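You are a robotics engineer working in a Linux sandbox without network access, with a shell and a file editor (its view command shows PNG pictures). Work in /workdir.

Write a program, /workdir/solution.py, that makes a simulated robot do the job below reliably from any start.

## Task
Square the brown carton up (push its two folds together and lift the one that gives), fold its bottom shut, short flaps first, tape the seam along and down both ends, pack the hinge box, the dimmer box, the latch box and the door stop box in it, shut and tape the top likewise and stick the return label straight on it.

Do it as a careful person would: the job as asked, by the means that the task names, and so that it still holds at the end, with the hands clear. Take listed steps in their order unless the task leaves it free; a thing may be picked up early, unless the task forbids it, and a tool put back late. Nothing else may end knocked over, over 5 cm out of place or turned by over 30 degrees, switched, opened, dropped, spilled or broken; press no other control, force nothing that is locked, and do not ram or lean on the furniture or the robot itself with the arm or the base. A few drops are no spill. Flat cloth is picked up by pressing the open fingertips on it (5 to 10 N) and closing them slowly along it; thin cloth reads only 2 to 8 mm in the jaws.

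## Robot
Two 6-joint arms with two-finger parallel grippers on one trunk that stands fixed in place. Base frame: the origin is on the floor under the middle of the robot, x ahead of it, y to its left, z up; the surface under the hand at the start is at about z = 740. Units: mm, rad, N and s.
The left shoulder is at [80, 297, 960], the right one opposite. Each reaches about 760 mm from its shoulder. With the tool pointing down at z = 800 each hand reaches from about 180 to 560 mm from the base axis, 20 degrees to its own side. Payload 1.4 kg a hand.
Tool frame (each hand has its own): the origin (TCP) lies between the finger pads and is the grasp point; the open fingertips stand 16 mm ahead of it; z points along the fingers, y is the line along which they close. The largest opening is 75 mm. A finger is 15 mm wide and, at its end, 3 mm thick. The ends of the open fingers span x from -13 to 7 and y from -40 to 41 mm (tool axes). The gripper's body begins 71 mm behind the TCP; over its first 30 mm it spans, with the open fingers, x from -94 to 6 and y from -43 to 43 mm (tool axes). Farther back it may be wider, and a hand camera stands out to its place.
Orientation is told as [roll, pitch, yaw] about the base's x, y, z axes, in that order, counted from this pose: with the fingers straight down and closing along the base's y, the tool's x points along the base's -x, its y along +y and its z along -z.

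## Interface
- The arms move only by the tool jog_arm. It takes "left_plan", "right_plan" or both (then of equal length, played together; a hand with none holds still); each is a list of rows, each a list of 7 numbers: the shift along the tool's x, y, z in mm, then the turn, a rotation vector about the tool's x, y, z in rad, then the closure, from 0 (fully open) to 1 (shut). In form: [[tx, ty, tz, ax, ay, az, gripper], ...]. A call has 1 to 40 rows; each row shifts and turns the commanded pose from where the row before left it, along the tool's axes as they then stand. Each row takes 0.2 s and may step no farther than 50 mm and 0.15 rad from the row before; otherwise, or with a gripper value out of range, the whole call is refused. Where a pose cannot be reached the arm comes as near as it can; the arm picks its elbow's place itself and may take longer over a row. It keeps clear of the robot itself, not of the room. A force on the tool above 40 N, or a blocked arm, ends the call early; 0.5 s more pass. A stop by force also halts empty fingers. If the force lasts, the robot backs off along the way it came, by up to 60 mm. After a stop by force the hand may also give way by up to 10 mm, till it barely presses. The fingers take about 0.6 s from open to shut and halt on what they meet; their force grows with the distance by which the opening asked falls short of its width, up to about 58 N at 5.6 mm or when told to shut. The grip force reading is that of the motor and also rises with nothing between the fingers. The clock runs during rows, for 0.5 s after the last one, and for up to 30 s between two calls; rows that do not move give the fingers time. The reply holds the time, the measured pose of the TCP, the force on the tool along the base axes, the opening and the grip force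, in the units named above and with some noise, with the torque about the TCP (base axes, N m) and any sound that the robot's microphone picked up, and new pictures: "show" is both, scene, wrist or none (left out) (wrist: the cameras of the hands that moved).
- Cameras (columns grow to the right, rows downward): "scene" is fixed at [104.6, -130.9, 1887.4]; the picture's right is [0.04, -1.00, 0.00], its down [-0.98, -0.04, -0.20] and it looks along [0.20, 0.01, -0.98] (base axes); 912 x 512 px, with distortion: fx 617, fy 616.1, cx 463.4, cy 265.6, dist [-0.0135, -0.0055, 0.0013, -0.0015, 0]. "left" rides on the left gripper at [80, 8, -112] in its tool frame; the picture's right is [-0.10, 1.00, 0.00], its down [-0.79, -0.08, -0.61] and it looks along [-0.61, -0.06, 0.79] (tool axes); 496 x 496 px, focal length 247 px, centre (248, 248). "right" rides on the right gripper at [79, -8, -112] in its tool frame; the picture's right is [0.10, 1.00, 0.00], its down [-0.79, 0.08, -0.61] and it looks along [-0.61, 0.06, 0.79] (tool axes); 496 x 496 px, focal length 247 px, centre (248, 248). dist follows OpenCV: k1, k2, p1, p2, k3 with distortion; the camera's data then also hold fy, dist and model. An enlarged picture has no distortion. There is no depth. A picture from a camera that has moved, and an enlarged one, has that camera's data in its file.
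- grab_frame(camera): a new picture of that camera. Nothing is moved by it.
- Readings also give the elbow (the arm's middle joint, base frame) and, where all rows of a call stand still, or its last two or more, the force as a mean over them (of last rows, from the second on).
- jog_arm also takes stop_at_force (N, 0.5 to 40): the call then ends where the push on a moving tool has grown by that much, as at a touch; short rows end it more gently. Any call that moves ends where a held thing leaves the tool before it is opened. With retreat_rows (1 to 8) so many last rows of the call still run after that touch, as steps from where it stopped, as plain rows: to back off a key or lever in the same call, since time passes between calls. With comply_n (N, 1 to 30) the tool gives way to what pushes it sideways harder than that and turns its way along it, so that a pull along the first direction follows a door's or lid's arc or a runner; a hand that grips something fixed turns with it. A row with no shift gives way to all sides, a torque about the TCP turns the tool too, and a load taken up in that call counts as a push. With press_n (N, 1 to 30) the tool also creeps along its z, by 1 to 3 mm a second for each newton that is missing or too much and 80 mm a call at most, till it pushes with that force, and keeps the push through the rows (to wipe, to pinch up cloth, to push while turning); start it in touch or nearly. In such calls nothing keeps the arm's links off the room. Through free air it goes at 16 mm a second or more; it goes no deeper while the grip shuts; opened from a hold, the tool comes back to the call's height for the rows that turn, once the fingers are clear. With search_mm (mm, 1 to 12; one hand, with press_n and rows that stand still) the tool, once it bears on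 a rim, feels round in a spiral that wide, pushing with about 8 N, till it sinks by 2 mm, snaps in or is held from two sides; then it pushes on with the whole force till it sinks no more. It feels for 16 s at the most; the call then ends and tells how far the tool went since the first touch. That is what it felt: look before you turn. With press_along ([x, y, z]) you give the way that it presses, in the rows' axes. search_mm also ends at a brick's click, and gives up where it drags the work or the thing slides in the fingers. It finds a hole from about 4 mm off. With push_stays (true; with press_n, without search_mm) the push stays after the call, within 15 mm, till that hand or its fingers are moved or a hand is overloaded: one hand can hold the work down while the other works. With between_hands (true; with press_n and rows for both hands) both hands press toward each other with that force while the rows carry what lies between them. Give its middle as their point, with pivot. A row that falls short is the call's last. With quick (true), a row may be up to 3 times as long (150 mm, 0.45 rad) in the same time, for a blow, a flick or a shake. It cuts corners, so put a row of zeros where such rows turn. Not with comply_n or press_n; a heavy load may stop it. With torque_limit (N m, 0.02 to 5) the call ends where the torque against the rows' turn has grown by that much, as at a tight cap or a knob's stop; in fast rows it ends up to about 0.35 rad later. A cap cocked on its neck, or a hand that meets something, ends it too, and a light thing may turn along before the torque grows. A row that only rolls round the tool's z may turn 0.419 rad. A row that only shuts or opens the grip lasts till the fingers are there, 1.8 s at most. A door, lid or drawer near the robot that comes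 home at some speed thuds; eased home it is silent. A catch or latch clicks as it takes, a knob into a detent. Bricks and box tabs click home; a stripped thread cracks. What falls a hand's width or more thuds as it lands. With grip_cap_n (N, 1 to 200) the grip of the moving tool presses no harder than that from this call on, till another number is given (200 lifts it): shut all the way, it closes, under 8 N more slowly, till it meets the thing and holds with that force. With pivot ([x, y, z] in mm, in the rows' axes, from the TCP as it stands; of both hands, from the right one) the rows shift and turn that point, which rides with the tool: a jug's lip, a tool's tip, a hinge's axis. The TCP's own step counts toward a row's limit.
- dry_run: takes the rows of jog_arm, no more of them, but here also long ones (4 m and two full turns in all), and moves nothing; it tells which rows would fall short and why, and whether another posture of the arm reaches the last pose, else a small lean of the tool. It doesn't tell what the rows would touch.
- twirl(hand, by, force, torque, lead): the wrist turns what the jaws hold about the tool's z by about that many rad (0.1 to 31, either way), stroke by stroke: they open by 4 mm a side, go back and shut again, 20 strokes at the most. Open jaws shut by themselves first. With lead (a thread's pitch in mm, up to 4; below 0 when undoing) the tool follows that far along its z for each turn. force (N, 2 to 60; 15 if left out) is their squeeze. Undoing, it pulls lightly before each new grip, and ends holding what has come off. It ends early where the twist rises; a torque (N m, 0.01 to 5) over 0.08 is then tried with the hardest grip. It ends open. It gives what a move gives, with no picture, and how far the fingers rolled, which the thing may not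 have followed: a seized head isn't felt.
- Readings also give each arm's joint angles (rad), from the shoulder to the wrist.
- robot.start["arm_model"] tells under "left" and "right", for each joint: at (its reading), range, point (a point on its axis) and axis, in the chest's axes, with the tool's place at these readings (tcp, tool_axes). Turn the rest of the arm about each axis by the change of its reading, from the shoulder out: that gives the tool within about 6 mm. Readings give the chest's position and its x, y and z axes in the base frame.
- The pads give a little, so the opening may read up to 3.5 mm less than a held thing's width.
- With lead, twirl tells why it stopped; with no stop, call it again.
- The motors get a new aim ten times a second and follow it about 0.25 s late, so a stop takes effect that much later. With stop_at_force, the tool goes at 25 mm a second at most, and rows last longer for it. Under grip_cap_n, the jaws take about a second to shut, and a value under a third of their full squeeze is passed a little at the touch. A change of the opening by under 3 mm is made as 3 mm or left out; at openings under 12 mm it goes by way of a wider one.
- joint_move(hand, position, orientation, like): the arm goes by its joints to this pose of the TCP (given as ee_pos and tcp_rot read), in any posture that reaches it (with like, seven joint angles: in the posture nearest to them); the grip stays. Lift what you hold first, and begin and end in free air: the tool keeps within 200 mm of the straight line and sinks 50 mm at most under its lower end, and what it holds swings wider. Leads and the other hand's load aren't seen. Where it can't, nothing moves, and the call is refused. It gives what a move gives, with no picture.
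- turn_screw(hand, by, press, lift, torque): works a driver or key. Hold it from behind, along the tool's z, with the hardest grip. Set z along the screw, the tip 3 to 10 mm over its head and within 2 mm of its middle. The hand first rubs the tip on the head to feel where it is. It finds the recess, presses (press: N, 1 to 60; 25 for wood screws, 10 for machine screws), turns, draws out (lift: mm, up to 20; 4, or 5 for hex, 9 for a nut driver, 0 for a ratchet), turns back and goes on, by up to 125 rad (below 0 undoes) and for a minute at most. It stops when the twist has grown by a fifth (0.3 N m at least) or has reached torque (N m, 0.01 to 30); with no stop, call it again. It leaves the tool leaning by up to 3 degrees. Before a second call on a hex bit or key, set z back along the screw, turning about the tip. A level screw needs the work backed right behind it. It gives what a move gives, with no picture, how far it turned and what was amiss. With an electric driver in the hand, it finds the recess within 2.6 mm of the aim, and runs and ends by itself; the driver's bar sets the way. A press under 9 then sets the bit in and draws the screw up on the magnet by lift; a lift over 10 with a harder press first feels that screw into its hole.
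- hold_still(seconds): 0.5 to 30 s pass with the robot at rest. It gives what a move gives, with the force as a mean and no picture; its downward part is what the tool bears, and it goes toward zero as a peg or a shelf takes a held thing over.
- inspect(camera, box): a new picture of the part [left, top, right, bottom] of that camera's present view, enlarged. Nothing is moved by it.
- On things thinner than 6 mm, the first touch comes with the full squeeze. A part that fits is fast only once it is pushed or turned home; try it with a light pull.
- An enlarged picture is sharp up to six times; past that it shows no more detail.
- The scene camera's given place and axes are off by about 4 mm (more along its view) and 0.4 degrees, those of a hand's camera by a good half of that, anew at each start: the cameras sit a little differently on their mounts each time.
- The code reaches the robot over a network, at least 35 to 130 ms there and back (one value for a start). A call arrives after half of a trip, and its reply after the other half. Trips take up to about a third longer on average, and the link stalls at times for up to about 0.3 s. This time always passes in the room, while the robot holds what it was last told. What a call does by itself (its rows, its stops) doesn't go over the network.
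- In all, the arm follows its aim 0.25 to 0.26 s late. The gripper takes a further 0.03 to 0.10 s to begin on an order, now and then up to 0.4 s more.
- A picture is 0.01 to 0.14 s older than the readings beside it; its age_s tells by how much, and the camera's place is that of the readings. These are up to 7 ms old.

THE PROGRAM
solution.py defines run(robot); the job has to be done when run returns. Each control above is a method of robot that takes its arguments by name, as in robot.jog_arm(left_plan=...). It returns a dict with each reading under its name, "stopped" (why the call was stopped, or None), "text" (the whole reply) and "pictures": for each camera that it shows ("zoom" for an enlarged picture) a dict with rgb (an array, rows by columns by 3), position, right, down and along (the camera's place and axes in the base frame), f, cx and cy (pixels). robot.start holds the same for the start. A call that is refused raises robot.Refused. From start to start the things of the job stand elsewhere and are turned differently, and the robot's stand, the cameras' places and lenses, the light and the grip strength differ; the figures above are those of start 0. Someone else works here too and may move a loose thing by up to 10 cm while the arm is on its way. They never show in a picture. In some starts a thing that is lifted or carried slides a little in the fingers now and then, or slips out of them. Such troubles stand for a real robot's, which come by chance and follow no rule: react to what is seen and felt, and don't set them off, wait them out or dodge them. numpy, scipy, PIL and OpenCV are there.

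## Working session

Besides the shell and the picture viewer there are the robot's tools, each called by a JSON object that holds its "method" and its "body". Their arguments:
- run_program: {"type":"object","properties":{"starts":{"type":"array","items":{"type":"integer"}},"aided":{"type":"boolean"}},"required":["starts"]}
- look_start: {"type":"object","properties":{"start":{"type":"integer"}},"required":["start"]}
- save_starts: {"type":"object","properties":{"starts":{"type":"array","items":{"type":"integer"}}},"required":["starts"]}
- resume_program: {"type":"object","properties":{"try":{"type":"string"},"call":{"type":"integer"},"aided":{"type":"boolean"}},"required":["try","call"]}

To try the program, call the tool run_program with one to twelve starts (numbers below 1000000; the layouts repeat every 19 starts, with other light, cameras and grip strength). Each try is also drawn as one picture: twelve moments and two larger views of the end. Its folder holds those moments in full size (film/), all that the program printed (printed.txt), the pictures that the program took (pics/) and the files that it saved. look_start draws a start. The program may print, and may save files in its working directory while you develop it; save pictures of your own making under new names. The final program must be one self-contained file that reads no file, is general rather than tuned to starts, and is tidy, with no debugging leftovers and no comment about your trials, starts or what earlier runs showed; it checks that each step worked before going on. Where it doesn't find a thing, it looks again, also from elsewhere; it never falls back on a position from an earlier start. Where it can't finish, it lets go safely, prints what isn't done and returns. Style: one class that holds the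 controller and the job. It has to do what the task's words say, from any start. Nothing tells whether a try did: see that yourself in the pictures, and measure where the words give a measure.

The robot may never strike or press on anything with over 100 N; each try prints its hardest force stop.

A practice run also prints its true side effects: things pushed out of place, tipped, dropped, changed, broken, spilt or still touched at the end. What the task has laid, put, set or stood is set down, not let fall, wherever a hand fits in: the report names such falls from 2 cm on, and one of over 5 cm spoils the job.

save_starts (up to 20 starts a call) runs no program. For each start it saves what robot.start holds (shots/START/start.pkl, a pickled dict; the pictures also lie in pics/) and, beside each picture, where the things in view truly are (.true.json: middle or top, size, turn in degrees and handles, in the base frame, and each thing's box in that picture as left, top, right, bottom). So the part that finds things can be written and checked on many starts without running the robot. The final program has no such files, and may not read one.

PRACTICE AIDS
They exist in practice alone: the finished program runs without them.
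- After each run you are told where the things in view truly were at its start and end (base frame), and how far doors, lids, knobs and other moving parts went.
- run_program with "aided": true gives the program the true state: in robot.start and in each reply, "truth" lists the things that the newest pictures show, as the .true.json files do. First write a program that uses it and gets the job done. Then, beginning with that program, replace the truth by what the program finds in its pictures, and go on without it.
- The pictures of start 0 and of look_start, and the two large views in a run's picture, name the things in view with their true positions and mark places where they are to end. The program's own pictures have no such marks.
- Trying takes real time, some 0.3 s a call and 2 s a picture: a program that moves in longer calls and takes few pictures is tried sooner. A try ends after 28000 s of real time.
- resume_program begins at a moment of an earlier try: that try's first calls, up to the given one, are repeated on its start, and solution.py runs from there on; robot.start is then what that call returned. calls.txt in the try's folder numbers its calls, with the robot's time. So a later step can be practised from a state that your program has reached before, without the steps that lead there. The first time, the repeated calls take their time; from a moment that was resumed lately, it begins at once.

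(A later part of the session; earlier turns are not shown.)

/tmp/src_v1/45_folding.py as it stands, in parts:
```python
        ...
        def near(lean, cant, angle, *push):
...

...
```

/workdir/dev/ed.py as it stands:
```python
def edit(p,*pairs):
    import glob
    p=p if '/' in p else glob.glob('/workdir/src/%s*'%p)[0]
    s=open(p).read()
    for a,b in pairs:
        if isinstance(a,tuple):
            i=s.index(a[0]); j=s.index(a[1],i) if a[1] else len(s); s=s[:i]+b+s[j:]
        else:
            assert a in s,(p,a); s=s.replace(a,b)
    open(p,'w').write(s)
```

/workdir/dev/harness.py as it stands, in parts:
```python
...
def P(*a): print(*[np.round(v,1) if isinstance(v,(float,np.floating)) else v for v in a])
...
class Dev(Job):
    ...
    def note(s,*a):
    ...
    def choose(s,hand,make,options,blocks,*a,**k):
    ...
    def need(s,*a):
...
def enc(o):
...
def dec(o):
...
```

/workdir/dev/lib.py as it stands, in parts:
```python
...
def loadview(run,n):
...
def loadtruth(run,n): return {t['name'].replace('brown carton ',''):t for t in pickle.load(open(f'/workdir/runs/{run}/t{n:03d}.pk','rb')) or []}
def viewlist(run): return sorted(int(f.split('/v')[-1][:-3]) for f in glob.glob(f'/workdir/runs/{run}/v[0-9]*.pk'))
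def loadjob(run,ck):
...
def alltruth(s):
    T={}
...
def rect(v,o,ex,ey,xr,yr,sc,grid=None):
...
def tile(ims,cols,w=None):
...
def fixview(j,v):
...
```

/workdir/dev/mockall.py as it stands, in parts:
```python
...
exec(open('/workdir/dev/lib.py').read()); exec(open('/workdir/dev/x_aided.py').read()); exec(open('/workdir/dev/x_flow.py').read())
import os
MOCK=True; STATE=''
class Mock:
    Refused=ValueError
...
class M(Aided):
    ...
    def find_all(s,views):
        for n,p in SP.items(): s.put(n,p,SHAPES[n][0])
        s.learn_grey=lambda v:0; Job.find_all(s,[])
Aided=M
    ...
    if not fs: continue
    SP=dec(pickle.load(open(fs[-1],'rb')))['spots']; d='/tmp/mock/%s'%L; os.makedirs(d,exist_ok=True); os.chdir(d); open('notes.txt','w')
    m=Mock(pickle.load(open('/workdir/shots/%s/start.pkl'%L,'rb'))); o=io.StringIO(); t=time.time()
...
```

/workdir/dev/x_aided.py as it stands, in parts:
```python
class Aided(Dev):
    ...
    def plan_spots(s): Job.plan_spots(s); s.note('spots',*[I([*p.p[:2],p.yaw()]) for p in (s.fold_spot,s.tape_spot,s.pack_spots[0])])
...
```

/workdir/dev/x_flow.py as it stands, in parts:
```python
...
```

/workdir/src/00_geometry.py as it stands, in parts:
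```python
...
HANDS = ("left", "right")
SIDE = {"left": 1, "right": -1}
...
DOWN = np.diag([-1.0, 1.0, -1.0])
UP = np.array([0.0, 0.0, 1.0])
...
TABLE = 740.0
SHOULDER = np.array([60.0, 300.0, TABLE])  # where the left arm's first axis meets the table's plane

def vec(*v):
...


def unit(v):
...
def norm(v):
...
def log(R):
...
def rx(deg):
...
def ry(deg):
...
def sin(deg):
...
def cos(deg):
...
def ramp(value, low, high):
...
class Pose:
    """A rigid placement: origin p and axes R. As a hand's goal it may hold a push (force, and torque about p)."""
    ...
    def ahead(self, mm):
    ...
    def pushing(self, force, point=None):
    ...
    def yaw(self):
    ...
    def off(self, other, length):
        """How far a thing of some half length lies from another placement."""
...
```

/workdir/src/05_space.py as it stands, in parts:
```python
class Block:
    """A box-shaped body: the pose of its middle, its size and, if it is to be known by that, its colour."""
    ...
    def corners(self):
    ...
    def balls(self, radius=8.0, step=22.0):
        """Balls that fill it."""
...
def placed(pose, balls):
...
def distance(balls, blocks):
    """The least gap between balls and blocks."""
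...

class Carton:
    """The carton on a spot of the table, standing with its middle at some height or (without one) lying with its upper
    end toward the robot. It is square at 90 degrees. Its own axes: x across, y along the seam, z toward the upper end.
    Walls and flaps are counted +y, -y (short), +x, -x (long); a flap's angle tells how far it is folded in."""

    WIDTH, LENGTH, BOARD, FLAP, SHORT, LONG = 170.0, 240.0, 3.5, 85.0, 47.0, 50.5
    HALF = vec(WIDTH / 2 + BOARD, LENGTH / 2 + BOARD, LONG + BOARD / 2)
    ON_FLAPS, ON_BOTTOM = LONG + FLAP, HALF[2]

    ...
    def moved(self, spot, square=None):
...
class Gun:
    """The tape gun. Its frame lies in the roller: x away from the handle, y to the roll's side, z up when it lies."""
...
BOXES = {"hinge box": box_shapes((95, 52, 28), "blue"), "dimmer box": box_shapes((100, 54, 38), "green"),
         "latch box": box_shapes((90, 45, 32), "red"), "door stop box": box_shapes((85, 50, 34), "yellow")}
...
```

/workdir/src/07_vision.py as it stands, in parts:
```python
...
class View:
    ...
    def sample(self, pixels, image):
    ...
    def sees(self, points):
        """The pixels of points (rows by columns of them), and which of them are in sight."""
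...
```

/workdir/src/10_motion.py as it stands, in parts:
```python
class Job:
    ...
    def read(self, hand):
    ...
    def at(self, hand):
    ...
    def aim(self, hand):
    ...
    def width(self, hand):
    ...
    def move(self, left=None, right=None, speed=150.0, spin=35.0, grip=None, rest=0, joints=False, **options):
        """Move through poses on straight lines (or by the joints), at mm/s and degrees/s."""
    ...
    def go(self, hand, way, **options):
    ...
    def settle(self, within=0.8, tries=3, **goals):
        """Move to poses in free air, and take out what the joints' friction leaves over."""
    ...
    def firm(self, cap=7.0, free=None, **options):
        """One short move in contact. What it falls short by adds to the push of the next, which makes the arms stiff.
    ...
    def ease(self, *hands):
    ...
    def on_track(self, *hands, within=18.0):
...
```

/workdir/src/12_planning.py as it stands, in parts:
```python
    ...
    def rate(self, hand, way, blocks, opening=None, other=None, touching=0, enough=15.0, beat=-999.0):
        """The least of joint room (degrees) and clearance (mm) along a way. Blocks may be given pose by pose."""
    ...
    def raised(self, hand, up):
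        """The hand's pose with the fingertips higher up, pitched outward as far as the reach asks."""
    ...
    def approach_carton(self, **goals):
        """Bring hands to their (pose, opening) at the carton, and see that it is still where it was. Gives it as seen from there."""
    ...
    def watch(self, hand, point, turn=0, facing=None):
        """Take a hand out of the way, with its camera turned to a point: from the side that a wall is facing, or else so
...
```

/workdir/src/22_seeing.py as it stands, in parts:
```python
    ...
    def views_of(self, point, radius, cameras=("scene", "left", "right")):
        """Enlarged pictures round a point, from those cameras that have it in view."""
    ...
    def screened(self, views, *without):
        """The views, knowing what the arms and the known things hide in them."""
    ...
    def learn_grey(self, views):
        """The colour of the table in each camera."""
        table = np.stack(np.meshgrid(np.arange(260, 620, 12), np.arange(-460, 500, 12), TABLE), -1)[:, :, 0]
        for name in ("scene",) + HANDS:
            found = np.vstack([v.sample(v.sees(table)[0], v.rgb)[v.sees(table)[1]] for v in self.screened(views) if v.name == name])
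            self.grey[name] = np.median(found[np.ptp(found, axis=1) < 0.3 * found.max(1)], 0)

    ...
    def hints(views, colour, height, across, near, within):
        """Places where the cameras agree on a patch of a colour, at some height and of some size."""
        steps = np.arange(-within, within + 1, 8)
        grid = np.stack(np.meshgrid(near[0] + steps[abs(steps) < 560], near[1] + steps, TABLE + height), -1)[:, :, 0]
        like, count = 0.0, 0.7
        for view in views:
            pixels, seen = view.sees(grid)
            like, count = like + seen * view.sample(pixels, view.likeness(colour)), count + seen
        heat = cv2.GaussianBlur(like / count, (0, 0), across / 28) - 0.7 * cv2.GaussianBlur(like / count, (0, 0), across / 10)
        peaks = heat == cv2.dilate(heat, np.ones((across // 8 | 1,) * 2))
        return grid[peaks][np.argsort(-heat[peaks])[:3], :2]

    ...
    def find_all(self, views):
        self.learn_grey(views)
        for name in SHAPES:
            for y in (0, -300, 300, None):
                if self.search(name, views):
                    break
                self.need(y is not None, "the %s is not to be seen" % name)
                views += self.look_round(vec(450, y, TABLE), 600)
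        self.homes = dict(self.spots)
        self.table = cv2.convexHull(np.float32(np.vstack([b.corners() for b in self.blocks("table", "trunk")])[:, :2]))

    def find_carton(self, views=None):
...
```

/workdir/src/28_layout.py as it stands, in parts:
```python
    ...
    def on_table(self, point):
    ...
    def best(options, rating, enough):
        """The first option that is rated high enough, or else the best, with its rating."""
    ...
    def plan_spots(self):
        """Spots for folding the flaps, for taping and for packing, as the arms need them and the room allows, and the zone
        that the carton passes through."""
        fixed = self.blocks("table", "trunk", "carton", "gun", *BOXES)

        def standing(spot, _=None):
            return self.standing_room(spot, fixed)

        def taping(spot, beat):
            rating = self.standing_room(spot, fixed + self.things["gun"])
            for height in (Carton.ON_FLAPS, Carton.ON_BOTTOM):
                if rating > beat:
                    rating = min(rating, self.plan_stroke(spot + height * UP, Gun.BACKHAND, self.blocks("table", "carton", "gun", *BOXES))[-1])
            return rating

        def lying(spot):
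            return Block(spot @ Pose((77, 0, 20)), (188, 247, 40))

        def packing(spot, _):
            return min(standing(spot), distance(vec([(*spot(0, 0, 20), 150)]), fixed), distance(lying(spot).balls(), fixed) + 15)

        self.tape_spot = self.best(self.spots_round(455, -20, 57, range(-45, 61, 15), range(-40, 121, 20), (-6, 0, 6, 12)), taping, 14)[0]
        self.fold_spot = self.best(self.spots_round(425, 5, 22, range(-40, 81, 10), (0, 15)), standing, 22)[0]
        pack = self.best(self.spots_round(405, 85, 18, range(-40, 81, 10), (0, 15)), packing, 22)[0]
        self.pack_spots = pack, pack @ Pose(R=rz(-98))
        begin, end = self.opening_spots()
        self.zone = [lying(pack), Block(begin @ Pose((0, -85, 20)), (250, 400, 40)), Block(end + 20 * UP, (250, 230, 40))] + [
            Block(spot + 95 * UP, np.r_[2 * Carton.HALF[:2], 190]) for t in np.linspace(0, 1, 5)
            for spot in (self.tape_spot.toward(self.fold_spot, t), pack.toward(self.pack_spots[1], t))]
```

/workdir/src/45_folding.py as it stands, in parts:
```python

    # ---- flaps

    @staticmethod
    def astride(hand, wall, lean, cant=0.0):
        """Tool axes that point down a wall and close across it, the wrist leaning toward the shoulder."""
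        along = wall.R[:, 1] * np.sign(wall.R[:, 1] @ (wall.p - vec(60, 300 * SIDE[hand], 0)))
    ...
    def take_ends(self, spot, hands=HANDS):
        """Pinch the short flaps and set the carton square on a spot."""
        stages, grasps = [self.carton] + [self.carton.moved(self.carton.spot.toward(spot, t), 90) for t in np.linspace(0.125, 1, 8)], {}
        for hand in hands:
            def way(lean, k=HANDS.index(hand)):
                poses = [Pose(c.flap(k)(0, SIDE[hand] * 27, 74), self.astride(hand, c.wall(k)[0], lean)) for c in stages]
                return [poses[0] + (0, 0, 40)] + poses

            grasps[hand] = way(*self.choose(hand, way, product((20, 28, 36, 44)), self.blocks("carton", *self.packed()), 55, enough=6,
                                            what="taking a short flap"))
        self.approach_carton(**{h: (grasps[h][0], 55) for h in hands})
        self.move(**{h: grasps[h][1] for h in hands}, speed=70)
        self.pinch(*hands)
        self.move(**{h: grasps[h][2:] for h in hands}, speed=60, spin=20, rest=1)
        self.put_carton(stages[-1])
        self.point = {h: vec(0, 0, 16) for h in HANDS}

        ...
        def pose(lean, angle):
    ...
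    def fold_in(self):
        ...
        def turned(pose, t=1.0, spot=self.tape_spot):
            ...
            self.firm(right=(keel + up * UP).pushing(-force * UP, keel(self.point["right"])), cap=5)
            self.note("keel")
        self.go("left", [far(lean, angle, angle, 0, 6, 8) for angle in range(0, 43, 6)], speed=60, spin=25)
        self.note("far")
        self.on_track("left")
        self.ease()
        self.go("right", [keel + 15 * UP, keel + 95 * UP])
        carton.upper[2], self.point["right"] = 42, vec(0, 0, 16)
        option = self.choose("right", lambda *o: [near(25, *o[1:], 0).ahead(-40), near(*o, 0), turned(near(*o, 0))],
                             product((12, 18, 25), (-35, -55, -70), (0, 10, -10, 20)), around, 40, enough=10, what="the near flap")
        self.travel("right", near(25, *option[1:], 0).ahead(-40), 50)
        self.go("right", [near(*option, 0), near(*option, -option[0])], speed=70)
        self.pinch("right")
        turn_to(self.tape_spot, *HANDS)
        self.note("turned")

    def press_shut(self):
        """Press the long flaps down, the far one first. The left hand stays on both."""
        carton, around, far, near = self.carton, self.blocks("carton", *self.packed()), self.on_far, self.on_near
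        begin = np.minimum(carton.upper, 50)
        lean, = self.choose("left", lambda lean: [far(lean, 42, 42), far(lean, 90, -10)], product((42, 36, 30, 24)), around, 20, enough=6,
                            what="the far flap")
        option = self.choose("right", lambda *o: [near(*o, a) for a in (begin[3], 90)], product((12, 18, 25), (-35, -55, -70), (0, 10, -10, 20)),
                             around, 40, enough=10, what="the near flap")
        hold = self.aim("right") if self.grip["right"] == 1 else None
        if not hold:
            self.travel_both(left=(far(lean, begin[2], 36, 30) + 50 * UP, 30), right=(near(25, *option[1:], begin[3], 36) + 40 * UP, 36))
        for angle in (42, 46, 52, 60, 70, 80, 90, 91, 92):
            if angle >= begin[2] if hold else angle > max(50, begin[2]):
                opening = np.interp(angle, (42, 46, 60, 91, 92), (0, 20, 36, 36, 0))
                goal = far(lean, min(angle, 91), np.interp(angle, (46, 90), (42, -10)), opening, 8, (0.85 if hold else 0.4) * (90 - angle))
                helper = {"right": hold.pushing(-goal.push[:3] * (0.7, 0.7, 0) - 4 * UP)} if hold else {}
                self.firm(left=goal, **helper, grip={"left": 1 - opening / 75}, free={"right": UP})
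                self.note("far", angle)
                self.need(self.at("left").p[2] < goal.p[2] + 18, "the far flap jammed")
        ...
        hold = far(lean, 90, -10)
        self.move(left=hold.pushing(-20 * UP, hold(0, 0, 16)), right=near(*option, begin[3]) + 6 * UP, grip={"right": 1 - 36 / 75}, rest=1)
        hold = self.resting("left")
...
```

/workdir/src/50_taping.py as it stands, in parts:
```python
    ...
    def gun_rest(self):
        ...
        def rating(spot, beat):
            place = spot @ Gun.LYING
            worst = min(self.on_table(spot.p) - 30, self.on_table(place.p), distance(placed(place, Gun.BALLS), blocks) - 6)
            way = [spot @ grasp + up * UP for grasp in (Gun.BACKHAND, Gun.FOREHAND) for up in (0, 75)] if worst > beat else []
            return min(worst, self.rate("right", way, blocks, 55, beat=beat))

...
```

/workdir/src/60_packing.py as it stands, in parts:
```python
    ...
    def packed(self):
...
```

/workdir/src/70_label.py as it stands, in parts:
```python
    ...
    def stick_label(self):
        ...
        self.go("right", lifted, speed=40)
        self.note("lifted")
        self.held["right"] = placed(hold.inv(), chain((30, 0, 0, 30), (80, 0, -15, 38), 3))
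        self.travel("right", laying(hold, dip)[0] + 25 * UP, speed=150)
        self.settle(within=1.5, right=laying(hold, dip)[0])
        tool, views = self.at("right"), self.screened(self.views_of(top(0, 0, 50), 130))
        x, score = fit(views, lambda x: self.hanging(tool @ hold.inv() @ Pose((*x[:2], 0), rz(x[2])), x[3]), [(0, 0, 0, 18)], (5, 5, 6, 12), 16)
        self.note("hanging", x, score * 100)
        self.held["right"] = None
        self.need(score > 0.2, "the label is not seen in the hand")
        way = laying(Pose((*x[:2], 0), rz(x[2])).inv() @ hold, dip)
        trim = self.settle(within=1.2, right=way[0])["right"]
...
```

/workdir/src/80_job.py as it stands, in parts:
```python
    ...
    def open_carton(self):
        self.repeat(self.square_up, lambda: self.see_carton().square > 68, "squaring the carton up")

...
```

```bash
cd /workdir && cat > src/30_squaring.py <<'E'

    # ---- squaring up

    @staticmethod
    def fold_at(hand, square, lean=24.0):
        """Where a hand's fingertip meets its fold, from the carton's spot."""
        if hand == "left":
            return vec(0, 116, np.interp(square, (20, 45), (-1.6, 2)))
        depth = np.interp(square, (31, 64), (8.3, FORK * sin(lean)))
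        inward = depth * min(sin(lean) / cos(lean), cos(square) / sin(square))
        return vec(0, inward - 117 - 170 * cos(square) - 3.5 * sin(square), 7 + 170 * sin(square) - depth)

    def on_fold(self, hand, spot, square, along, pitch, lean, shift=(0, 0, 0), force=(0, 0, 0)):
        """The shut left fingertips behind their fold, or the open right ones astride theirs: one on the wall, one on the roof."""
        point = spot(self.fold_at(hand, square, lean) + (along, 0, 0) + shift)
        if hand == "left":
            lean = np.interp(square, (50, 100), (lean, 50))
        R = spot.R @ rx(-SIDE[hand] * lean) @ ry(-pitch) @ DOWN
        self.point[hand] = vec(7, -3 if hand == "left" else -FORK / 2, 16)
        return Pose(point - R @ self.point[hand], R).pushing(spot.R @ vec(force), point)

    def opening_spots(self):
        """Where the carton is opened (out from under the trunk) and where it slides to as its right fold rises."""
        spot = self.carton.spot
        begin = spot + (max(0.0, 352 + 120 * abs(sin(spot.yaw())) - spot.p[0]), 0, 0)
        slides = np.linspace(max(0.0, begin.p[1] - 40), 0, 8)
        around = self.blocks("table", "carton", *BOXES)
        return begin, self.best((begin @ Pose((0, -slide, 0)) for slide in slides),
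                                lambda end, _: distance(Block(end + 20 * UP, (272, 247, 16)).balls(), around), 30)[0]

    def square_up(self):
        """Push the two folds together, lift the right one and bend the carton past square, so that it stays open."""
        spot, first, (begin, end) = self.carton.spot, self.carton.square, self.opening_spots()
        blocks, lift, opening = self.blocks("table", "carton"), (0, 1.5, -1.5, 3)[self.attempt % 4], {"left": 0, "right": FORK}

        def slid(square):
            return begin.toward(end, ramp(cos(square), cos(np.clip(first, 25, 80)), 0))

        def way(hand, *style):
            ready, last = self.on_fold(hand, spot, first, *style, (0, 9 * SIDE[hand], 0)), self.on_fold(hand, end, 100, *style)
            after = [last + end.R @ vec(0, 14, 8), last + end.R @ vec(0, 40, 70)] if hand == "left" else [self.on_fold(hand, end, 138, *style)]
            return [ready + 70 * UP, ready] + [self.on_fold(hand, slid(a), a, *style) for a in (first, max(first, 50))] + [last] + after

        def styles(along):
            return {hand: self.best(product([along], pitches, leans), lambda o, beat: self.rate(hand, way(hand, *o), blocks, opening[hand], beat=beat), 7)
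                    for hand, pitches, leans in (("left", (25, 10, 40, 0, -15), (28, 18, 10)), ("right", (35, 22, 48, 8), (24, 18, 30)))}

        style = self.best(map(styles, (0, -20, 20, -38, 38)), lambda found, _: min(found[h][1] for h in HANDS), 7)[0]
        self.note("styles", str(style))
        self.need(min(style[h][1] for h in HANDS) > -3, "there is no room at the carton's folds")
        style = {h: style[h][0] for h in HANDS}
        spot = self.approach_carton(**{h: (way(h, *style[h])[0], opening[h]) for h in HANDS}).spot
        self.guesses = [self.carton.moved(slid(2 * square), square) for square in (20, 45, 70)]
        trim = self.settle(**{h: way(h, *style[h])[1] + (lift + 4 * (first > 15)) * UP * (h == "right") for h in HANDS})

        def squeeze(place, square, force, shift=0.0):
            toward = unit(self.fold_at("left", square) - self.fold_at("right", square))
            return {"left": self.on_fold("left", place, square, *style["left"], force=(0, -force * toward[1], -0.7 * (square < 30))),
                    "right": self.on_fold("right", place, square, *style["right"], (0, 0, shift), force * toward - ramp(square, 70, 90) * 2 * UP)}

        def span():
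            return norm(self.at("left")(self.point["left"]) - self.at("right")(self.point["right"]))

        pushes = (spot, 2, 0), (spot, 2, 8), (begin, 2, 8), (begin, 10, 8), (begin, 10, 16), (begin, 13, 19)
        for place, square, force in pushes if first < 15 else ((spot, first, 0), (spot, first, 1.5)):
            self.move(**{h: goal + trim[h] for h, goal in squeeze(place, square, force, lift).items()}, speed=35, rest=2)
            self.note("press", square, force, span())
            self.need(span() > norm(self.fold_at("left", square) - self.fold_at("right", square)) - 25, "a finger slipped off its fold")
        for square in (a for a in (18, 24, 31, 38, 46, 55, 64, 73, 82, 91, 100) if a > first):
            arm = 240 * 170 * sin(square) / norm(self.fold_at("left", square) - self.fold_at("right", square))
            moment = np.interp(square, (25, 55), (520, 280)) * (1 if first < 15 else ramp(square, first - 10, first + 50))
            self.firm(**squeeze(slid(square), square, min(16.0, moment / arm)), cap=4, speed=30,
                      free={"left": UP, **({"right": spot.R[:, 1]} if square < 35 else {"right": UP} if square > 80 else {})})
            self.note("open", square, span())
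            self.on_track("left", "right", within=30)
        self.ease("left")

        def press(square, down=0.0, up=0.0):
            return self.on_fold("right", end, square, *style["right"], (0, 0, up), (0, 0.2 * down, -down))

        self.go("left", way("left", *style["left"])[-2:])
        self.carton = self.carton.moved(end, 104)
        self.watch("left", self.carton.pose.p)
        self.ease()
        for square, down in ((108, 4), (116, 3), (124, 2), (131, 1.5), (136, 2), (137, 3)):
            self.firm(right=press(square, down), cap=2.5, rest=2 * (square > 136))
            self.note("bend", square)
        self.ease()
        self.go("right", [press(a, 0.6) for a in range(130, 81, -8)] + [press(76, 0, 8), press(74, 0, 55)], speed=60)
        self.carton = self.carton.moved(end, 78)
E
cat > /tmp/e.py <<'E'
exec(open('/workdir/dev/ed.py').read())
edit('00',("""SHOULDER = np""","""FORK = 40.0  # the right hand's opening astride the carton's fold
SHOULDER = np"""))
edit('80',("square > 68","square > 72"))
edit('28',("""Block(end + 20 * UP, (250, 230, 40))] + [
""","""Block(end + 20 * UP, (250, 230, 40))] + [
            Block(spot @ Pose((-10, 125, 20)), (50, 50, 40)) for spot in (self.carton.spot, begin)] + [
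"""))
edit('45',("""self.blocks("carton", *self.packed()), 55, enough=6,
                                            what""","""self.blocks("carton", *self.packed()), 55,
                                            enough=6, least=-4, what"""),("product((20, 28, 36, 44))","product((20, 28, 36, 44, 12, 52))"),
("""        option = self.choose("right", lambda *o: [near(25, *o[1:], 0).ahead(-40), near(*o, 0), turned(near(*o, 0))],
                             product((12, 18, 25), (-35, -55, -70), (0, 10, -10, 20)), around, 40, enough=10, what="the near flap")
""","""        option = self.choose("right", lambda *o: [near(25, *o[1:], 0).ahead(-40), near(*o, 0)] + [turned(near(*o, a, 36)) for a in (0, 35, 90)],
                             self.NEAR_STYLES, around, 40, enough=10, what="the near flap")
"""),
("""        option = self.choose("right", lambda *o: [near(*o, a) for a in (begin[3], 90)], product((12, 18, 25), (-35, -55, -70), (0, 10, -10, 20)),
                             around, 40, enough=10, what="the near flap")
        hold = self.aim("right") if self.grip["right"] == 1 else None
""","""        hold = self.aim("right") if self.grip["right"] == 1 else None
        styles = sorted(self.NEAR_STYLES, key=lambda o: near(*o, -o[0]).off(hold, 100)) if hold else self.NEAR_STYLES
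        option = self.choose("right", lambda *o: [near(*o, a, 36) for a in (begin[3], 35, 90)], styles, around, 40, enough=4, what="the near flap")
        beside = near(*option, begin[3], 0 if hold else 22) + 6 * UP
"""),("right=near(*option, begin[3]) + 6 * UP,","right=beside,"),("near(25, *option[1:], begin[3], 36) + 40 * UP","near(25, *option[1:], begin[3], 22) + 40 * UP"),
("""    # ---- flaps

""","""    # ---- flaps

    NEAR_STYLES = list(product((12, 18, 25), (-35, -55, -70), (0, 10, -10, 20, 30)))  # cant, place along the flap, lean

"""))
edit('50',("""            place = spot @ Gun.LYING
            worst = min(self.on_table(spot.p) - 30, self.on_table(place.p), distance(placed(place, Gun.BALLS), blocks) - 6)
""","""            place = spot @ Gun.LYING
            worst = min(self.on_table(spot.p) - 30, self.on_table(place.p), *[distance(placed(place + up * UP, Gun.BALLS), blocks) - 6 for up in (0, 45)])
"""))
edit('/workdir/dev/mockall.py',("import os\n","import os\nLOG={}\n"))
E
python3 /tmp/e.py; cat > dev/reg_all.py <<'E'
"""find_all over saved surveys; rewrites ck_found when given -w"""
exec(open('/workdir/dev/lib.py').read())
for run in [a for a in sys.argv[1:] if a[0]!='-']:
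    j=loadjob(run,'found'); j.things={}; j.spots={}; j.carton=None; j.grey={}; S={}
    j.note=lambda *a:S.__setitem__(a[1],a[-1])
    V=[fixview(j,loadview(run,n)) for n in viewlist(run) if n<=23]; j.look_round=lambda *a:[]
    try: j.find_all(V)
    except Failed as e: print(run,e); continue
    T=alltruth(int(run.split('start')[1])); T.update({k:t for n in viewlist(run) if n<=23 for k,t in loadtruth(run,n).items()})
    print(run,' '.join('%s:%d'%(n[:4],S[n])+('(%d)'%norm(j.spots[n].p[:2]-T[n]['centre'][:2]) if n in T else '') for n in S),flush=True)
    if '-w' in sys.argv: del j.note,j.look_round; pickle.dump(enc(j.__dict__),open('/workdir/runs/%s/ck_found.pk'%run,'wb'))
E
(python3 dev/reg_all.py -w $(ls runs | grep -E '^07[12]') > /tmp/a.txt 2>&1 &  python3 dev/reg_all.py $(ls runs | grep -E '^073') >/tmp/b.txt 2>&1; wait; cat /tmp/a.txt /tmp/b.txt)
```

```text
071_start1 leaf:76 gun:74 labe:93 hing:68(17) dimm:78(19) latc:37(22) door:67(23) cart:83
071_start3 leaf:54 gun:71 labe:85 hing:74(17) dimm:50(20) latc:84(18) door:50(17) cart:82
071_start8 leaf:76 gun:67 labe:93 hing:62(2) dimm:47(4) latc:88(1) door:57(1) cart:84
072_start0 leaf:81(35) gun:73 labe:87 hing:65(13) dimm:66(12) latc:82(11) door:65(11) cart:86
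072_start2 leaf:77 gun:71 labe:91 hing:86(6) dimm:43(7) latc:59(8) door:56(6) cart:88
072_start4 leaf:68 gun:72 labe:85 hing:58(1) dimm:51(2) latc:80(0) door:59(1) cart:85
072_start5 leaf:85 gun:69 labe:88 hing:85(4) dimm:55(6) latc:66(5) door:72(3) cart:85
072_start6 leaf:74 gun:74 labe:94 hing:56(9) dimm:91(14) latc:38(16) door:58(14) cart:77
072_start7 leaf:83 gun:72 labe:88 hing:81(14) dimm:67(15) latc:82(16) door:69(15) cart:86
073_start10 leaf:70 gun:73 labe:87 hing:66(6) dimm:63(11) latc:74(8) door:63(8) cart:84
073_start11 leaf:81 gun:69 labe:91 hing:68(11) dimm:83(10) latc:56(10) door:68(11) cart:84
073_start12 leaf:73 gun:72 labe:90 hing:76(4) dimm:67(5) latc:63(6) door:60(8) cart:86
073_start13 leaf:66 gun:72 labe:90 hing:77(2) dimm:85(7) latc:72(5) door:67(6) cart:86
073_start14 leaf:70 gun:71 labe:92 hing:55(19) dimm:53(26) latc:80(25) door:60(32) cart:82
073_start15 leaf:74 gun:72 labe:87 hing:68(6) dimm:55(8) latc:35(15) door:65(9) cart:86
073_start16 leaf:78 gun:72 labe:87 hing:62(10) dimm:70(10) latc:57(10) door:71(10) cart:86
073_start17 leaf:70 gun:73 labe:87 hing:89(8) dimm:89(11) latc:60(13) door:53(16) cart:84
073_start9 leaf:75 gun:73 labe:92 hing:64(17) dimm:45(17) latc:43(18) door:55(18) cart:82
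```

```bash
cd /workdir && cat > dev/m2.sh <<'E'
#!/bin/bash
# mock on two cores
cd /workdir; L=(${@:-0 1 2 3 4 5 6 7 8 9 10 11 12 13 14 15 16 17})
printf '%s\n' ${L[@]} | OMP_NUM_THREADS=1 OPENBLAS_NUM_THREADS=1 xargs -P2 -I{} sh -c 'python3 dev/mockall.py {} > /tmp/mock_{}.txt 2>&1'
for l in ${L[@]}; do cat /tmp/mock_$l.txt; done | sed -E "s/ +/ /g; s/ 740\. ?//g; s/\.[0-9]?//g; s/ box//g; s/'//g; s/shift //g" | cut -c1-330
E
chmod +x dev/m2.sh; time dev/m2.sh
```

```text
== 0 183 s, cpu 3 [spots (425,5,22) (455,-20,57) (405,85,18), hinge [439 326] 84 3, door stop [588 263] -84 -0, latch [500 300] -100 -4, latch [500 300] -100 -4, latch [500 300] -100 -4, latch [500 300] -100 -4, latch [500 300] -100 -4, latch [500 300] -100 -4, latch [500 300] -100 -4, latch [500 300] -100 -4]
!! there is no free place for the door stop
 !! room left -4 call 21
 !! room left -4 call 22
 !! room left -1 call 23
 !! room left -4 call 27
!! there is no free place for the latch
!! ~~~~^^^^^^^^^^^^^^^^^^^^^^ | File "<string>", line 7, in flow | File "<string>", line 2003, in get_ready | File "<string>", line 1227, in repeat |Failed: making room did not succeed |
== 1 845 s, cpu 12 [spots (425,5,22) (455,-20,57) (405,85,18), hinge [469 328] -176 6, rest [ 600 -200] 70 12, latch [425 404] -164 15, label 20 32 [-50 50 0] [15 5 15 ]]
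== 2 812 s, cpu 14 [spots (455,5,22) (470,80,63) (435,85,18), rest [ 420 -220] 60 6, label 20 32 [-50 50 0] [15 5 15 ]]
== 3 813 s, cpu 10 [spots (425,5,22) (455,-20,57) (405,85,18), rest [ 360 -300] 50 15, label 20 32 [-50 50 0] [15 5 15 ]]
== 4 834 s, cpu 11 [spots (445,20,22) (470,40,57) (425,100,18), rest [ 460 -220] 70 15, latch [338 379] -164 7, label 20 32 [-50 50 0] [15 5 15 ]]
== 5 865 s, cpu 12 [spots (425,5,22) (455,20,63) (415,85,18), rest [ 420 -220] 60 11, dimmer [417 430] -160 7, door stop [417 430] -160 9, latch [417 430] -160 9, label 26 32 [-50 50 0] [15 5 15 ]]
== 6 836 s, cpu 11 [spots (425,5,22) (470,-20,57) (405,85,18), door stop [431 379] -88 2, rest [ 360 -260] 60 15, label 20 32 [-50 50 0] [15 5 15 ]]
== 7 822 s, cpu 11 [spots (425,5,22) (455,-20,57) (405,85,18), rest [ 340 -300] 50 15, door stop [425 404] 16 15, label 26 32 [-50 50 0] [15 5 15 ]]
== 8 805 s, cpu 10 [spots (425,5,22) (455,-20,57) (405,85,18), rest [ 340 -300] 50 15, label 26 32 [-50 50 0] [ 9 5 15 ]]
== 9 814 s, cpu 10 [spots (425,5,22) (455,0,57) (405,85,18), rest [ 400 -260] 60 15, door stop [425 404] -164 15, label 20 32 [-50 50 0] [15 5 15 ]]
== 10 802 s, cpu 9 [spots (425,5,22) (455,0,57) (405,85,18), rest [ 380 -260] 60 15, label 20 32 [-50 50 0] [10 5 15 ]]
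== 11 837 s, cpu 10 [spots (425,5,22) (455,-20,57) (405,85,18), latch [466 357] 8 5, rest [ 360 -300] 50 15, label 40 32 [-50 50 0] [ 8 5 15 ]]
== 12 852 s, cpu 10 [spots (425,5,22) (455,-20,57) (405,85,18), latch [498 330] 4 7, rest [ 380 -280] 50 15, door stop [376 344] -172 6, label 20 32 [-50 50 0] [15 5 15 ]]
== 13 854 s, cpu 10 [spots (425,5,22) (455,-20,57) (405,85,18), latch [439 326] 4 14, dimmer [525 365] 108 -1, rest [ 360 -300] 50 15, door stop [439 326] -176 14, label 20 32 [-50 50 0] [15 5 15 ]]
!! there is no free place for the dimmer
== 14 802 s, cpu 10 [spots (425,5,22) (455,-20,57) (395,85,18), rest [ 320 -260] 50 15, label 48 32 [-50 50 0] [15 5 15 ]]
!! there is no room at the cartons folds
== 15 839 s, cpu 10 [spots (475,5,22) (485,-20,57) (465,85,18), rest [ 420 -260] 60 15, door stop [431 379] -168 5, label 20 32 [-50 50 0] [15 5 15 ]]
 !! room right -2 call 229
== 16 826 s, cpu 10 [spots (425,5,22) (455,-20,57) (395,85,18), dimmer [343 360] 92 2, rest [ 480 -300] 80 15, label 56 40 [-80 50 0] [ 6 8 15 ]]
== 17 826 s, cpu 10 [spots (425,5,22) (455,-20,57) (405,85,18), rest [ 340 -300] 50 15, door stop [425 404] -164 15, label 20 32 [-50 50 0] [15 5 15 ]]
 !! room right -13 call 32
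 !! room right -1 call 33
real	1m38.156s
user	3m5.295s
sys	0m0.969s
```

```bash
cd /workdir && cat > dev/plan.py <<'E'
exec(open('/workdir/dev/lib.py').read())
ims=[]
for L in sys.argv[1:]:
    run=[f for f in sorted(glob.glob('/workdir/runs/*/ck_found.pk')) if int(f.split('start')[-1].split('/')[0])%19==int(L)][-1].split('/')[-2]
    j=loadjob(run,'found'); j.note=lambda *a:0; j.plan_spots()
    v=j.scene; v.rgb=pickle.load(open('/workdir/shots/%s/start.pkl'%L,'rb'))['pictures']['scene']['rgb']
    sc=.55; im=np.ascontiguousarray(rect(v,(0,0,740),(0,-1,0),(1,0,0),(-750,650),(100,850),sc,100))
    px=lambda P:np.int32(np.c_[(750-P[:,1])*sc,(850-P[:,0])*sc])
    for bs,c in ((j.zone,(255,0,255)),(j.blocks('table'),(0,255,0))):
        for b in bs: cv2.polylines(im,[cv2.convexHull(px(b.corners()))],True,c,1)
    cv2.polylines(im,[px(j.table[:,0])],True,(255,255,0),1); ims.append(im)
tile(ims,2)
E
python3 dev/plan.py 0 6 13 14 17 2
```

```text
(no output)
```

View /tmp/m.png

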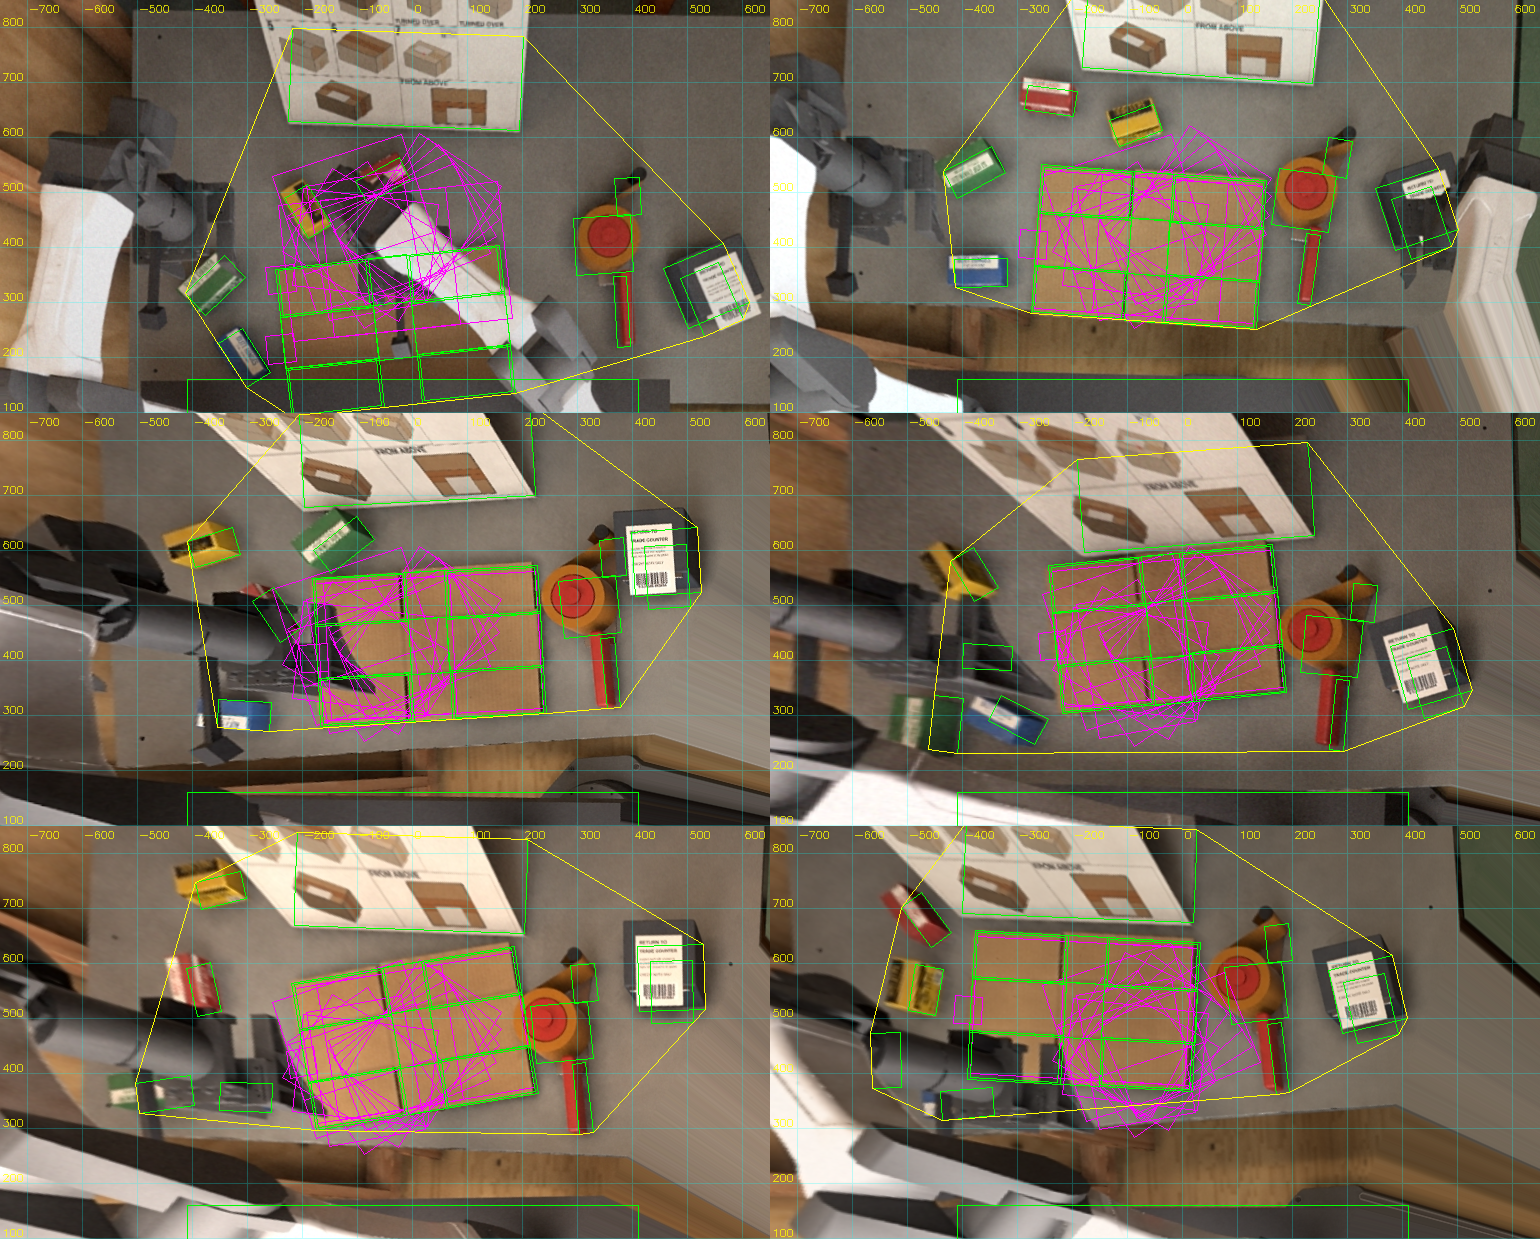

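```bash
cd /workdir && cat > /tmp/e.py <<'E'
exec(open('/workdir/dev/ed.py').read())
edit('22',("""        self.table = cv2.convexHull(np.float32(np.vstack([b.corners() for b in self.blocks("table", "trunk")])[:, :2]))
""","""        self.find_table(views)

    def find_table(self, views):
        \"\"\"The table's outline, as far as things stand on it or it is seen bare to their left.\"\"\"
        corners = np.vstack([b.corners() for b in self.blocks("table", "trunk")])
        grid = table_grid(np.arange(corners[:, 0].min() + 40, 660, 10), np.arange(300, corners[:, 1].max() + 110, 10))
        votes = np.zeros(grid.shape[:2])
        for view in self.screened(views):
            pixels, seen = view.sees(grid)
            shade = np.log((view.sample(pixels, cv2.blur(view.rgb, (3, 3))) + 1.0) / view.grey)
            votes += seen * np.where((np.ptp(shade, axis=2) < 0.15) & (abs(shade.mean(2)) < 0.5), 1, -1.5)
        self.table = cv2.convexHull(np.float32(np.vstack([corners, grid[cv2.erode(votes, np.ones((5, 5))) > 0]])[:, :2]))
"""),
("np.stack(np.meshgrid(np.arange(260, 620, 12), np.arange(-460, 500, 12), TABLE), -1)[:, :, 0]","table_grid(np.arange(260, 620, 12), np.arange(-460, 500, 12))"),
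("np.stack(np.meshgrid(near[0] + steps[abs(steps) < 560], near[1] + steps, TABLE + height), -1)[:, :, 0]","table_grid(near[0] + steps[abs(steps) < 560], near[1] + steps) + height * UP"))
edit('05',("""class Carton:""","""def table_grid(xs, ys):
    return np.stack(np.meshgrid(xs, ys, TABLE), -1)[:, :, 0]


class Carton:"""))
edit('28',("""Block(end + 20 * UP, (250, 230, 40))] + [
            Block(spot @ Pose((-10, 125, 20)), (50, 50, 40)) for spot in (self.carton.spot, begin)] + [
""","""Block(end + 20 * UP, (250, 230, 40)),
                     Block(begin @ Pose((-10, 125, 20)), (40, 40, 40))] + [
"""))
edit('30',("(24, 18, 30)","(24, 18, 30, 12)"),(""" + [press(76, 0, 8), press(74, 0, 55)], speed=60)
""",""" + [press(76, 0, 8)], speed=60)
        self.go("right", self.raised("right", 45), speed=80)
"""))
edit('70',("""        tool, views = self.at("right"), self.screened(self.views_of(top(0, 0, 50), 130))
""","""        tool, views = self.at("right"), self.screened(self.views_of(top(0, 0, 70), 130))
"""),("""        self.need(score > 0.2, "the label is not seen in the hand")
""","""        x *= score > 0.35
"""),("""        self.note("lifted")
""","""        self.note("lifted")
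        self.need(self.width("right") > 0.05, "the label was missed")
        self.watch("left", top(0, 0, 70), facing=unit(UP + top.R[:, 0]))
"""))
E
python3 /tmp/e.py; grep -n "right_grip_width: 0\.[0-9]" runs/072_start7/log.txt runs/071_start3/log.txt | sed -E 's/.*log.txt:[0-9]+:(#[0-9]+).*right_grip_width: ([0-9.]+).*/\1:\2/' | tr '\n' ' '; 
(python3 dev/reg_all.py -w $(ls runs | grep -E '^07[12]') > /tmp/a.txt 2>&1 &  python3 dev/reg_all.py -w $(ls runs | grep -E '^073') >/tmp/b.txt 2>&1; wait; tail -n1 /tmp/a.txt); python3 dev/plan.py 0 6 13 14 17 2 1 4 15 16 12 5; python3 -c "
import cv2;a=cv2.imread('/tmp/m.png');h=a.shape[0]//2;import numpy as np;cv2.imwrite('/tmp/m.png',cv2.resize(np.hstack([a[:h],a[h:]]),None,fx=.5,fy=.5,interpolation=cv2.INTER_AREA))"; dev/m2.sh 0 6 13 14 16 17
```

```text
#1:0.0 #2:0.0 #5:0.0 #8:0.0 #11:0.0 #14:0.0 #17:0.0 #20:0.0 #25:0.0 #31:0.0 #35:0.0 #36:0.0 #37:0.0 #38:0.0 #39:0.0 #40:0.0 #41:0.0 #42:0.0 #43:0.0 #44:0.0 #45:0.0 #46:0.0 #47:0.0 #48:0.0 #49:0.0 #50:0.0 #51:0.0 #52:0.0 #53:0.0 #54:0.0 #55:0.0 #56:0.0 #57:0.0 #58:0.0 #59:0.0 #60:0.0 #61:0.0 #62:0.0 #63:0.0 #64:0.0 #155:0.0 #156:0.0 #157:0.0 #158:0.0 #159:0.0 #160:0.0 #161:0.0 #555:0.0 #556:0.0 #557:0.0 #558:0.0 #559:0.0 #560:0.0 #561:0.0 #711:0.0 #715:0.0 #716:0.0 #731:0.2 #732:0.2 #733:0.2 #734:0.2 #735:0.2 #736:0.2 #737:0.2 #742:0.2 #743:0.2 #744:0.2 #745:0.2 #1:0.0 #2:0.0 #5:0.0 #8:0.0 #11:0.0 #14:0.0 #17:0.0 #20:0.0 #24:0.0 #30:0.0 #33:0.0 #34:0.0 #35:0.0 #36:0.0 #37:0.0 #38:0.0 #39:0.0 #40:0.0 #41:0.0 #42:0.0 #43:0.0 #44:0.0 #45:0.0 #46:0.0 #47:0.0 #48:0.0 #49:0.0 #50:0.0 #51:0.0 #52:0.0 #53:0.0 #54:0.0 #55:0.0 #56:0.0 #57:0.0 #58:0.0 #59:0.0 #60:0.0 #61:0.0 #62:0.0 #151:0.0 #152:0.0 #153:0.0 #154:0.0 #849:0.0 #850:0.0 #851:0.0 #853:0.0 #1237:0.3 #1238:0.3 #1240:0.3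 #1241:0.3 #1242:0.3 #1247:0.3 #1248:0.3 #1249:0.3 #1250:0.3 #1252:0.3 #1254:0.3 #1256:0.3 #1258:0.3 #1260:0.3 #1261:0.3 072_start7 leaf:83 gun:72 labe:88 hing:81(14) dimm:67(15) latc:82(16) door:69(15) cart:86
== 0 869 s, cpu 11 [spots (425,5,22) (455,-20,57) (405,85,18), door stop [439 326] 84 3, latch [588 263] 96 -0, rest [ 340 -280] 50 15, hinge [343 360] 12 6, label 20 32 [-50 50 0] [ 7 5 15 ]]
!! there is no free place for the latch
 !! room left -3 call 21
 !! room left -4 call 22
 !! room left -1 call 23
 !! room left -3 call 27
== 6 838 s, cpu 12 [spots (425,5,22) (470,-20,57) (405,85,18), door stop [431 379] -88 2, rest [ 360 -260] 60 15, label 20 32 [-50 50 0] [15 5 15 ]]
== 13 856 s, cpu 10 [spots (425,5,22) (455,-20,57) (405,85,18), latch [439 326] 4 14, dimmer [525 365] 108 -1, rest [ 360 -300] 50 15, door stop [439 326] -176 14, label 20 32 [-50 50 0] [15 5 15 ]]
!! there is no free place for the dimmer
== 14 805 s, cpu 10 [spots (425,5,22) (455,-20,57) (395,85,18), rest [ 320 -260] 50 15, label 48 32 [-50 50 0] [15 5 15 ]]
!! there is no room at the cartons folds
== 16 827 s, cpu 10 [spots (425,5,22) (455,-20,57) (395,85,18), dimmer [343 360] 92 2, rest [ 480 -300] 80 15, label 56 40 [-80 50 0] [ 6 8 15 ]]
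== 17 828 s, cpu 11 [spots (425,5,22) (455,-20,57) (405,85,18), rest [ 340 -300] 50 15, door stop [425 404] -164 15, label 20 32 [-50 50 0] [15 5 15 ]]
```

View /tmp/m.png

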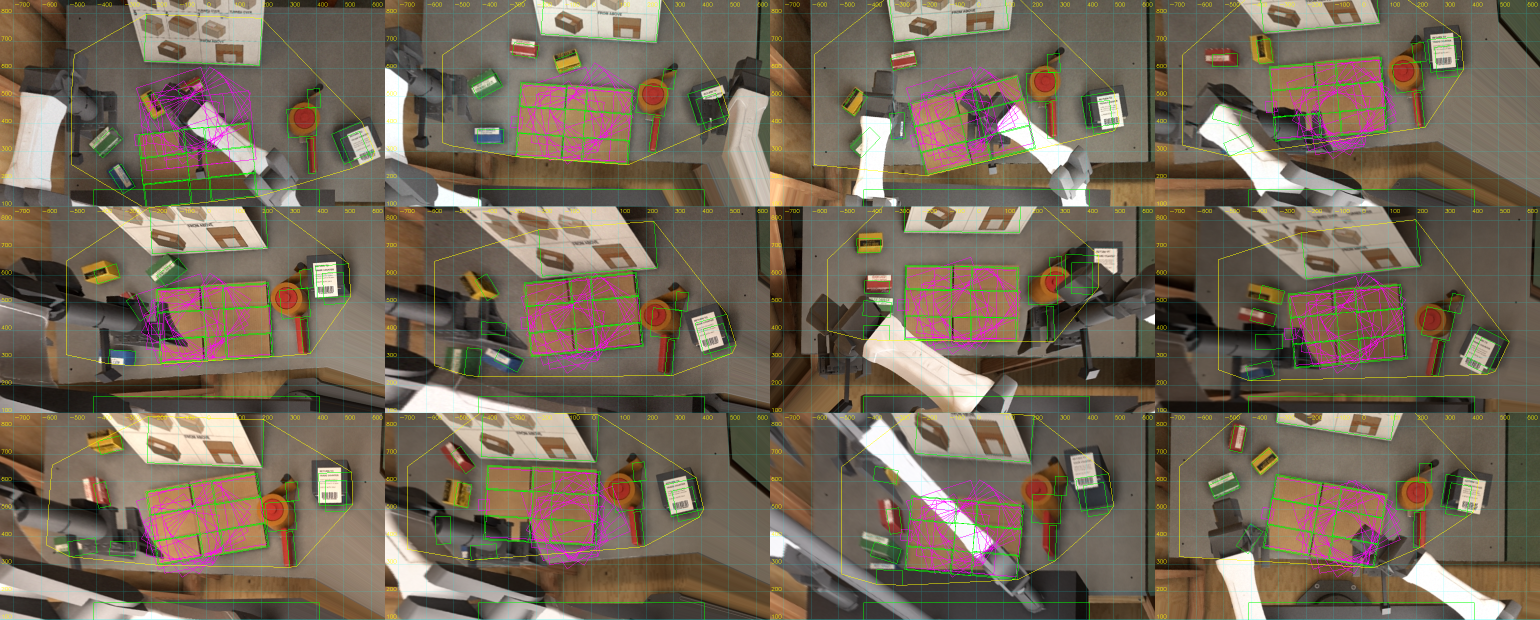

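```bash
cd /workdir && cat > /tmp/e.py <<'E'
exec(open('/workdir/dev/ed.py').read())
edit('/workdir/dev/mockall.py',("Job.find_all(s,[])","Job.find_all(s,[]); s.table=CK['table']; s.offset=CK['offset']; s.goal={h:s.at(h) for h in HANDS}"),("SP=dec(pickle.load(open(fs[-1],'rb')))['spots']","CK=dec(pickle.load(open(fs[-1],'rb'))); SP=CK['spots']"))
E
python3 /tmp/e.py; dev/m2.sh 0 6 13 14 16 15 | cut -c1-260; grep styles /tmp/mock/14/notes.txt | cut -c1-150
```

```text
== 0 870 s, cpu 10 [spots (425,5,22) (455,-20,57) (405,85,18), door stop [417 430] 20 6, latch [469 328] -176 6, rest [ 340 -300] 40 14, hinge [338 379] 16 8, label 20 32 [-50 50 0] [ 9 5 15 ]]
== 6 835 s, cpu 10 [spots (425,5,22) (470,-20,57) (405,85,18), door stop [382 501] -148 8, rest [ 360 -260] 60 15, label 20 32 [-50 50 0] [15 5 15 ]]
== 13 857 s, cpu 10 [spots (425,5,22) (455,-20,57) (405,85,18), latch [425 404] 16 14, dimmer [529 471] 120 5, rest [ 360 -300] 50 15, door stop [425 404] -164 15, label 20 32 [-50 50 0] [15 5 15 ]]
== 14 805 s, cpu 10 [spots (425,5,22) (455,-20,57) (395,85,18), rest [ 320 -260] 50 15, label 48 32 [-50 50 0] [15 5 15 ]]
!! there is no room at the cartons folds
== 16 829 s, cpu 11 [spots (425,5,22) (455,-20,57) (395,85,18), dimmer [395 478] 28 11, rest [ 480 -300] 80 15, label 56 40 [-80 50 0] [ 7 8 15 ]]
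== 15 841 s, cpu 11 [spots (475,5,22) (485,-20,57) (465,85,18), rest [ 420 -260] 60 15, door stop [425 404] -164 15, label 20 32 [-50 50 0] [15 5 15 ]]
 !! room right -2 call 230
#3 styles {'left': ((20, 10, 28), np.float64(-4.218825035141592)), 'right': ((20, 35, 12), np.float64(7.6737818825540955))} |l e(0,0,0) P(0,0,0) w75 |
```

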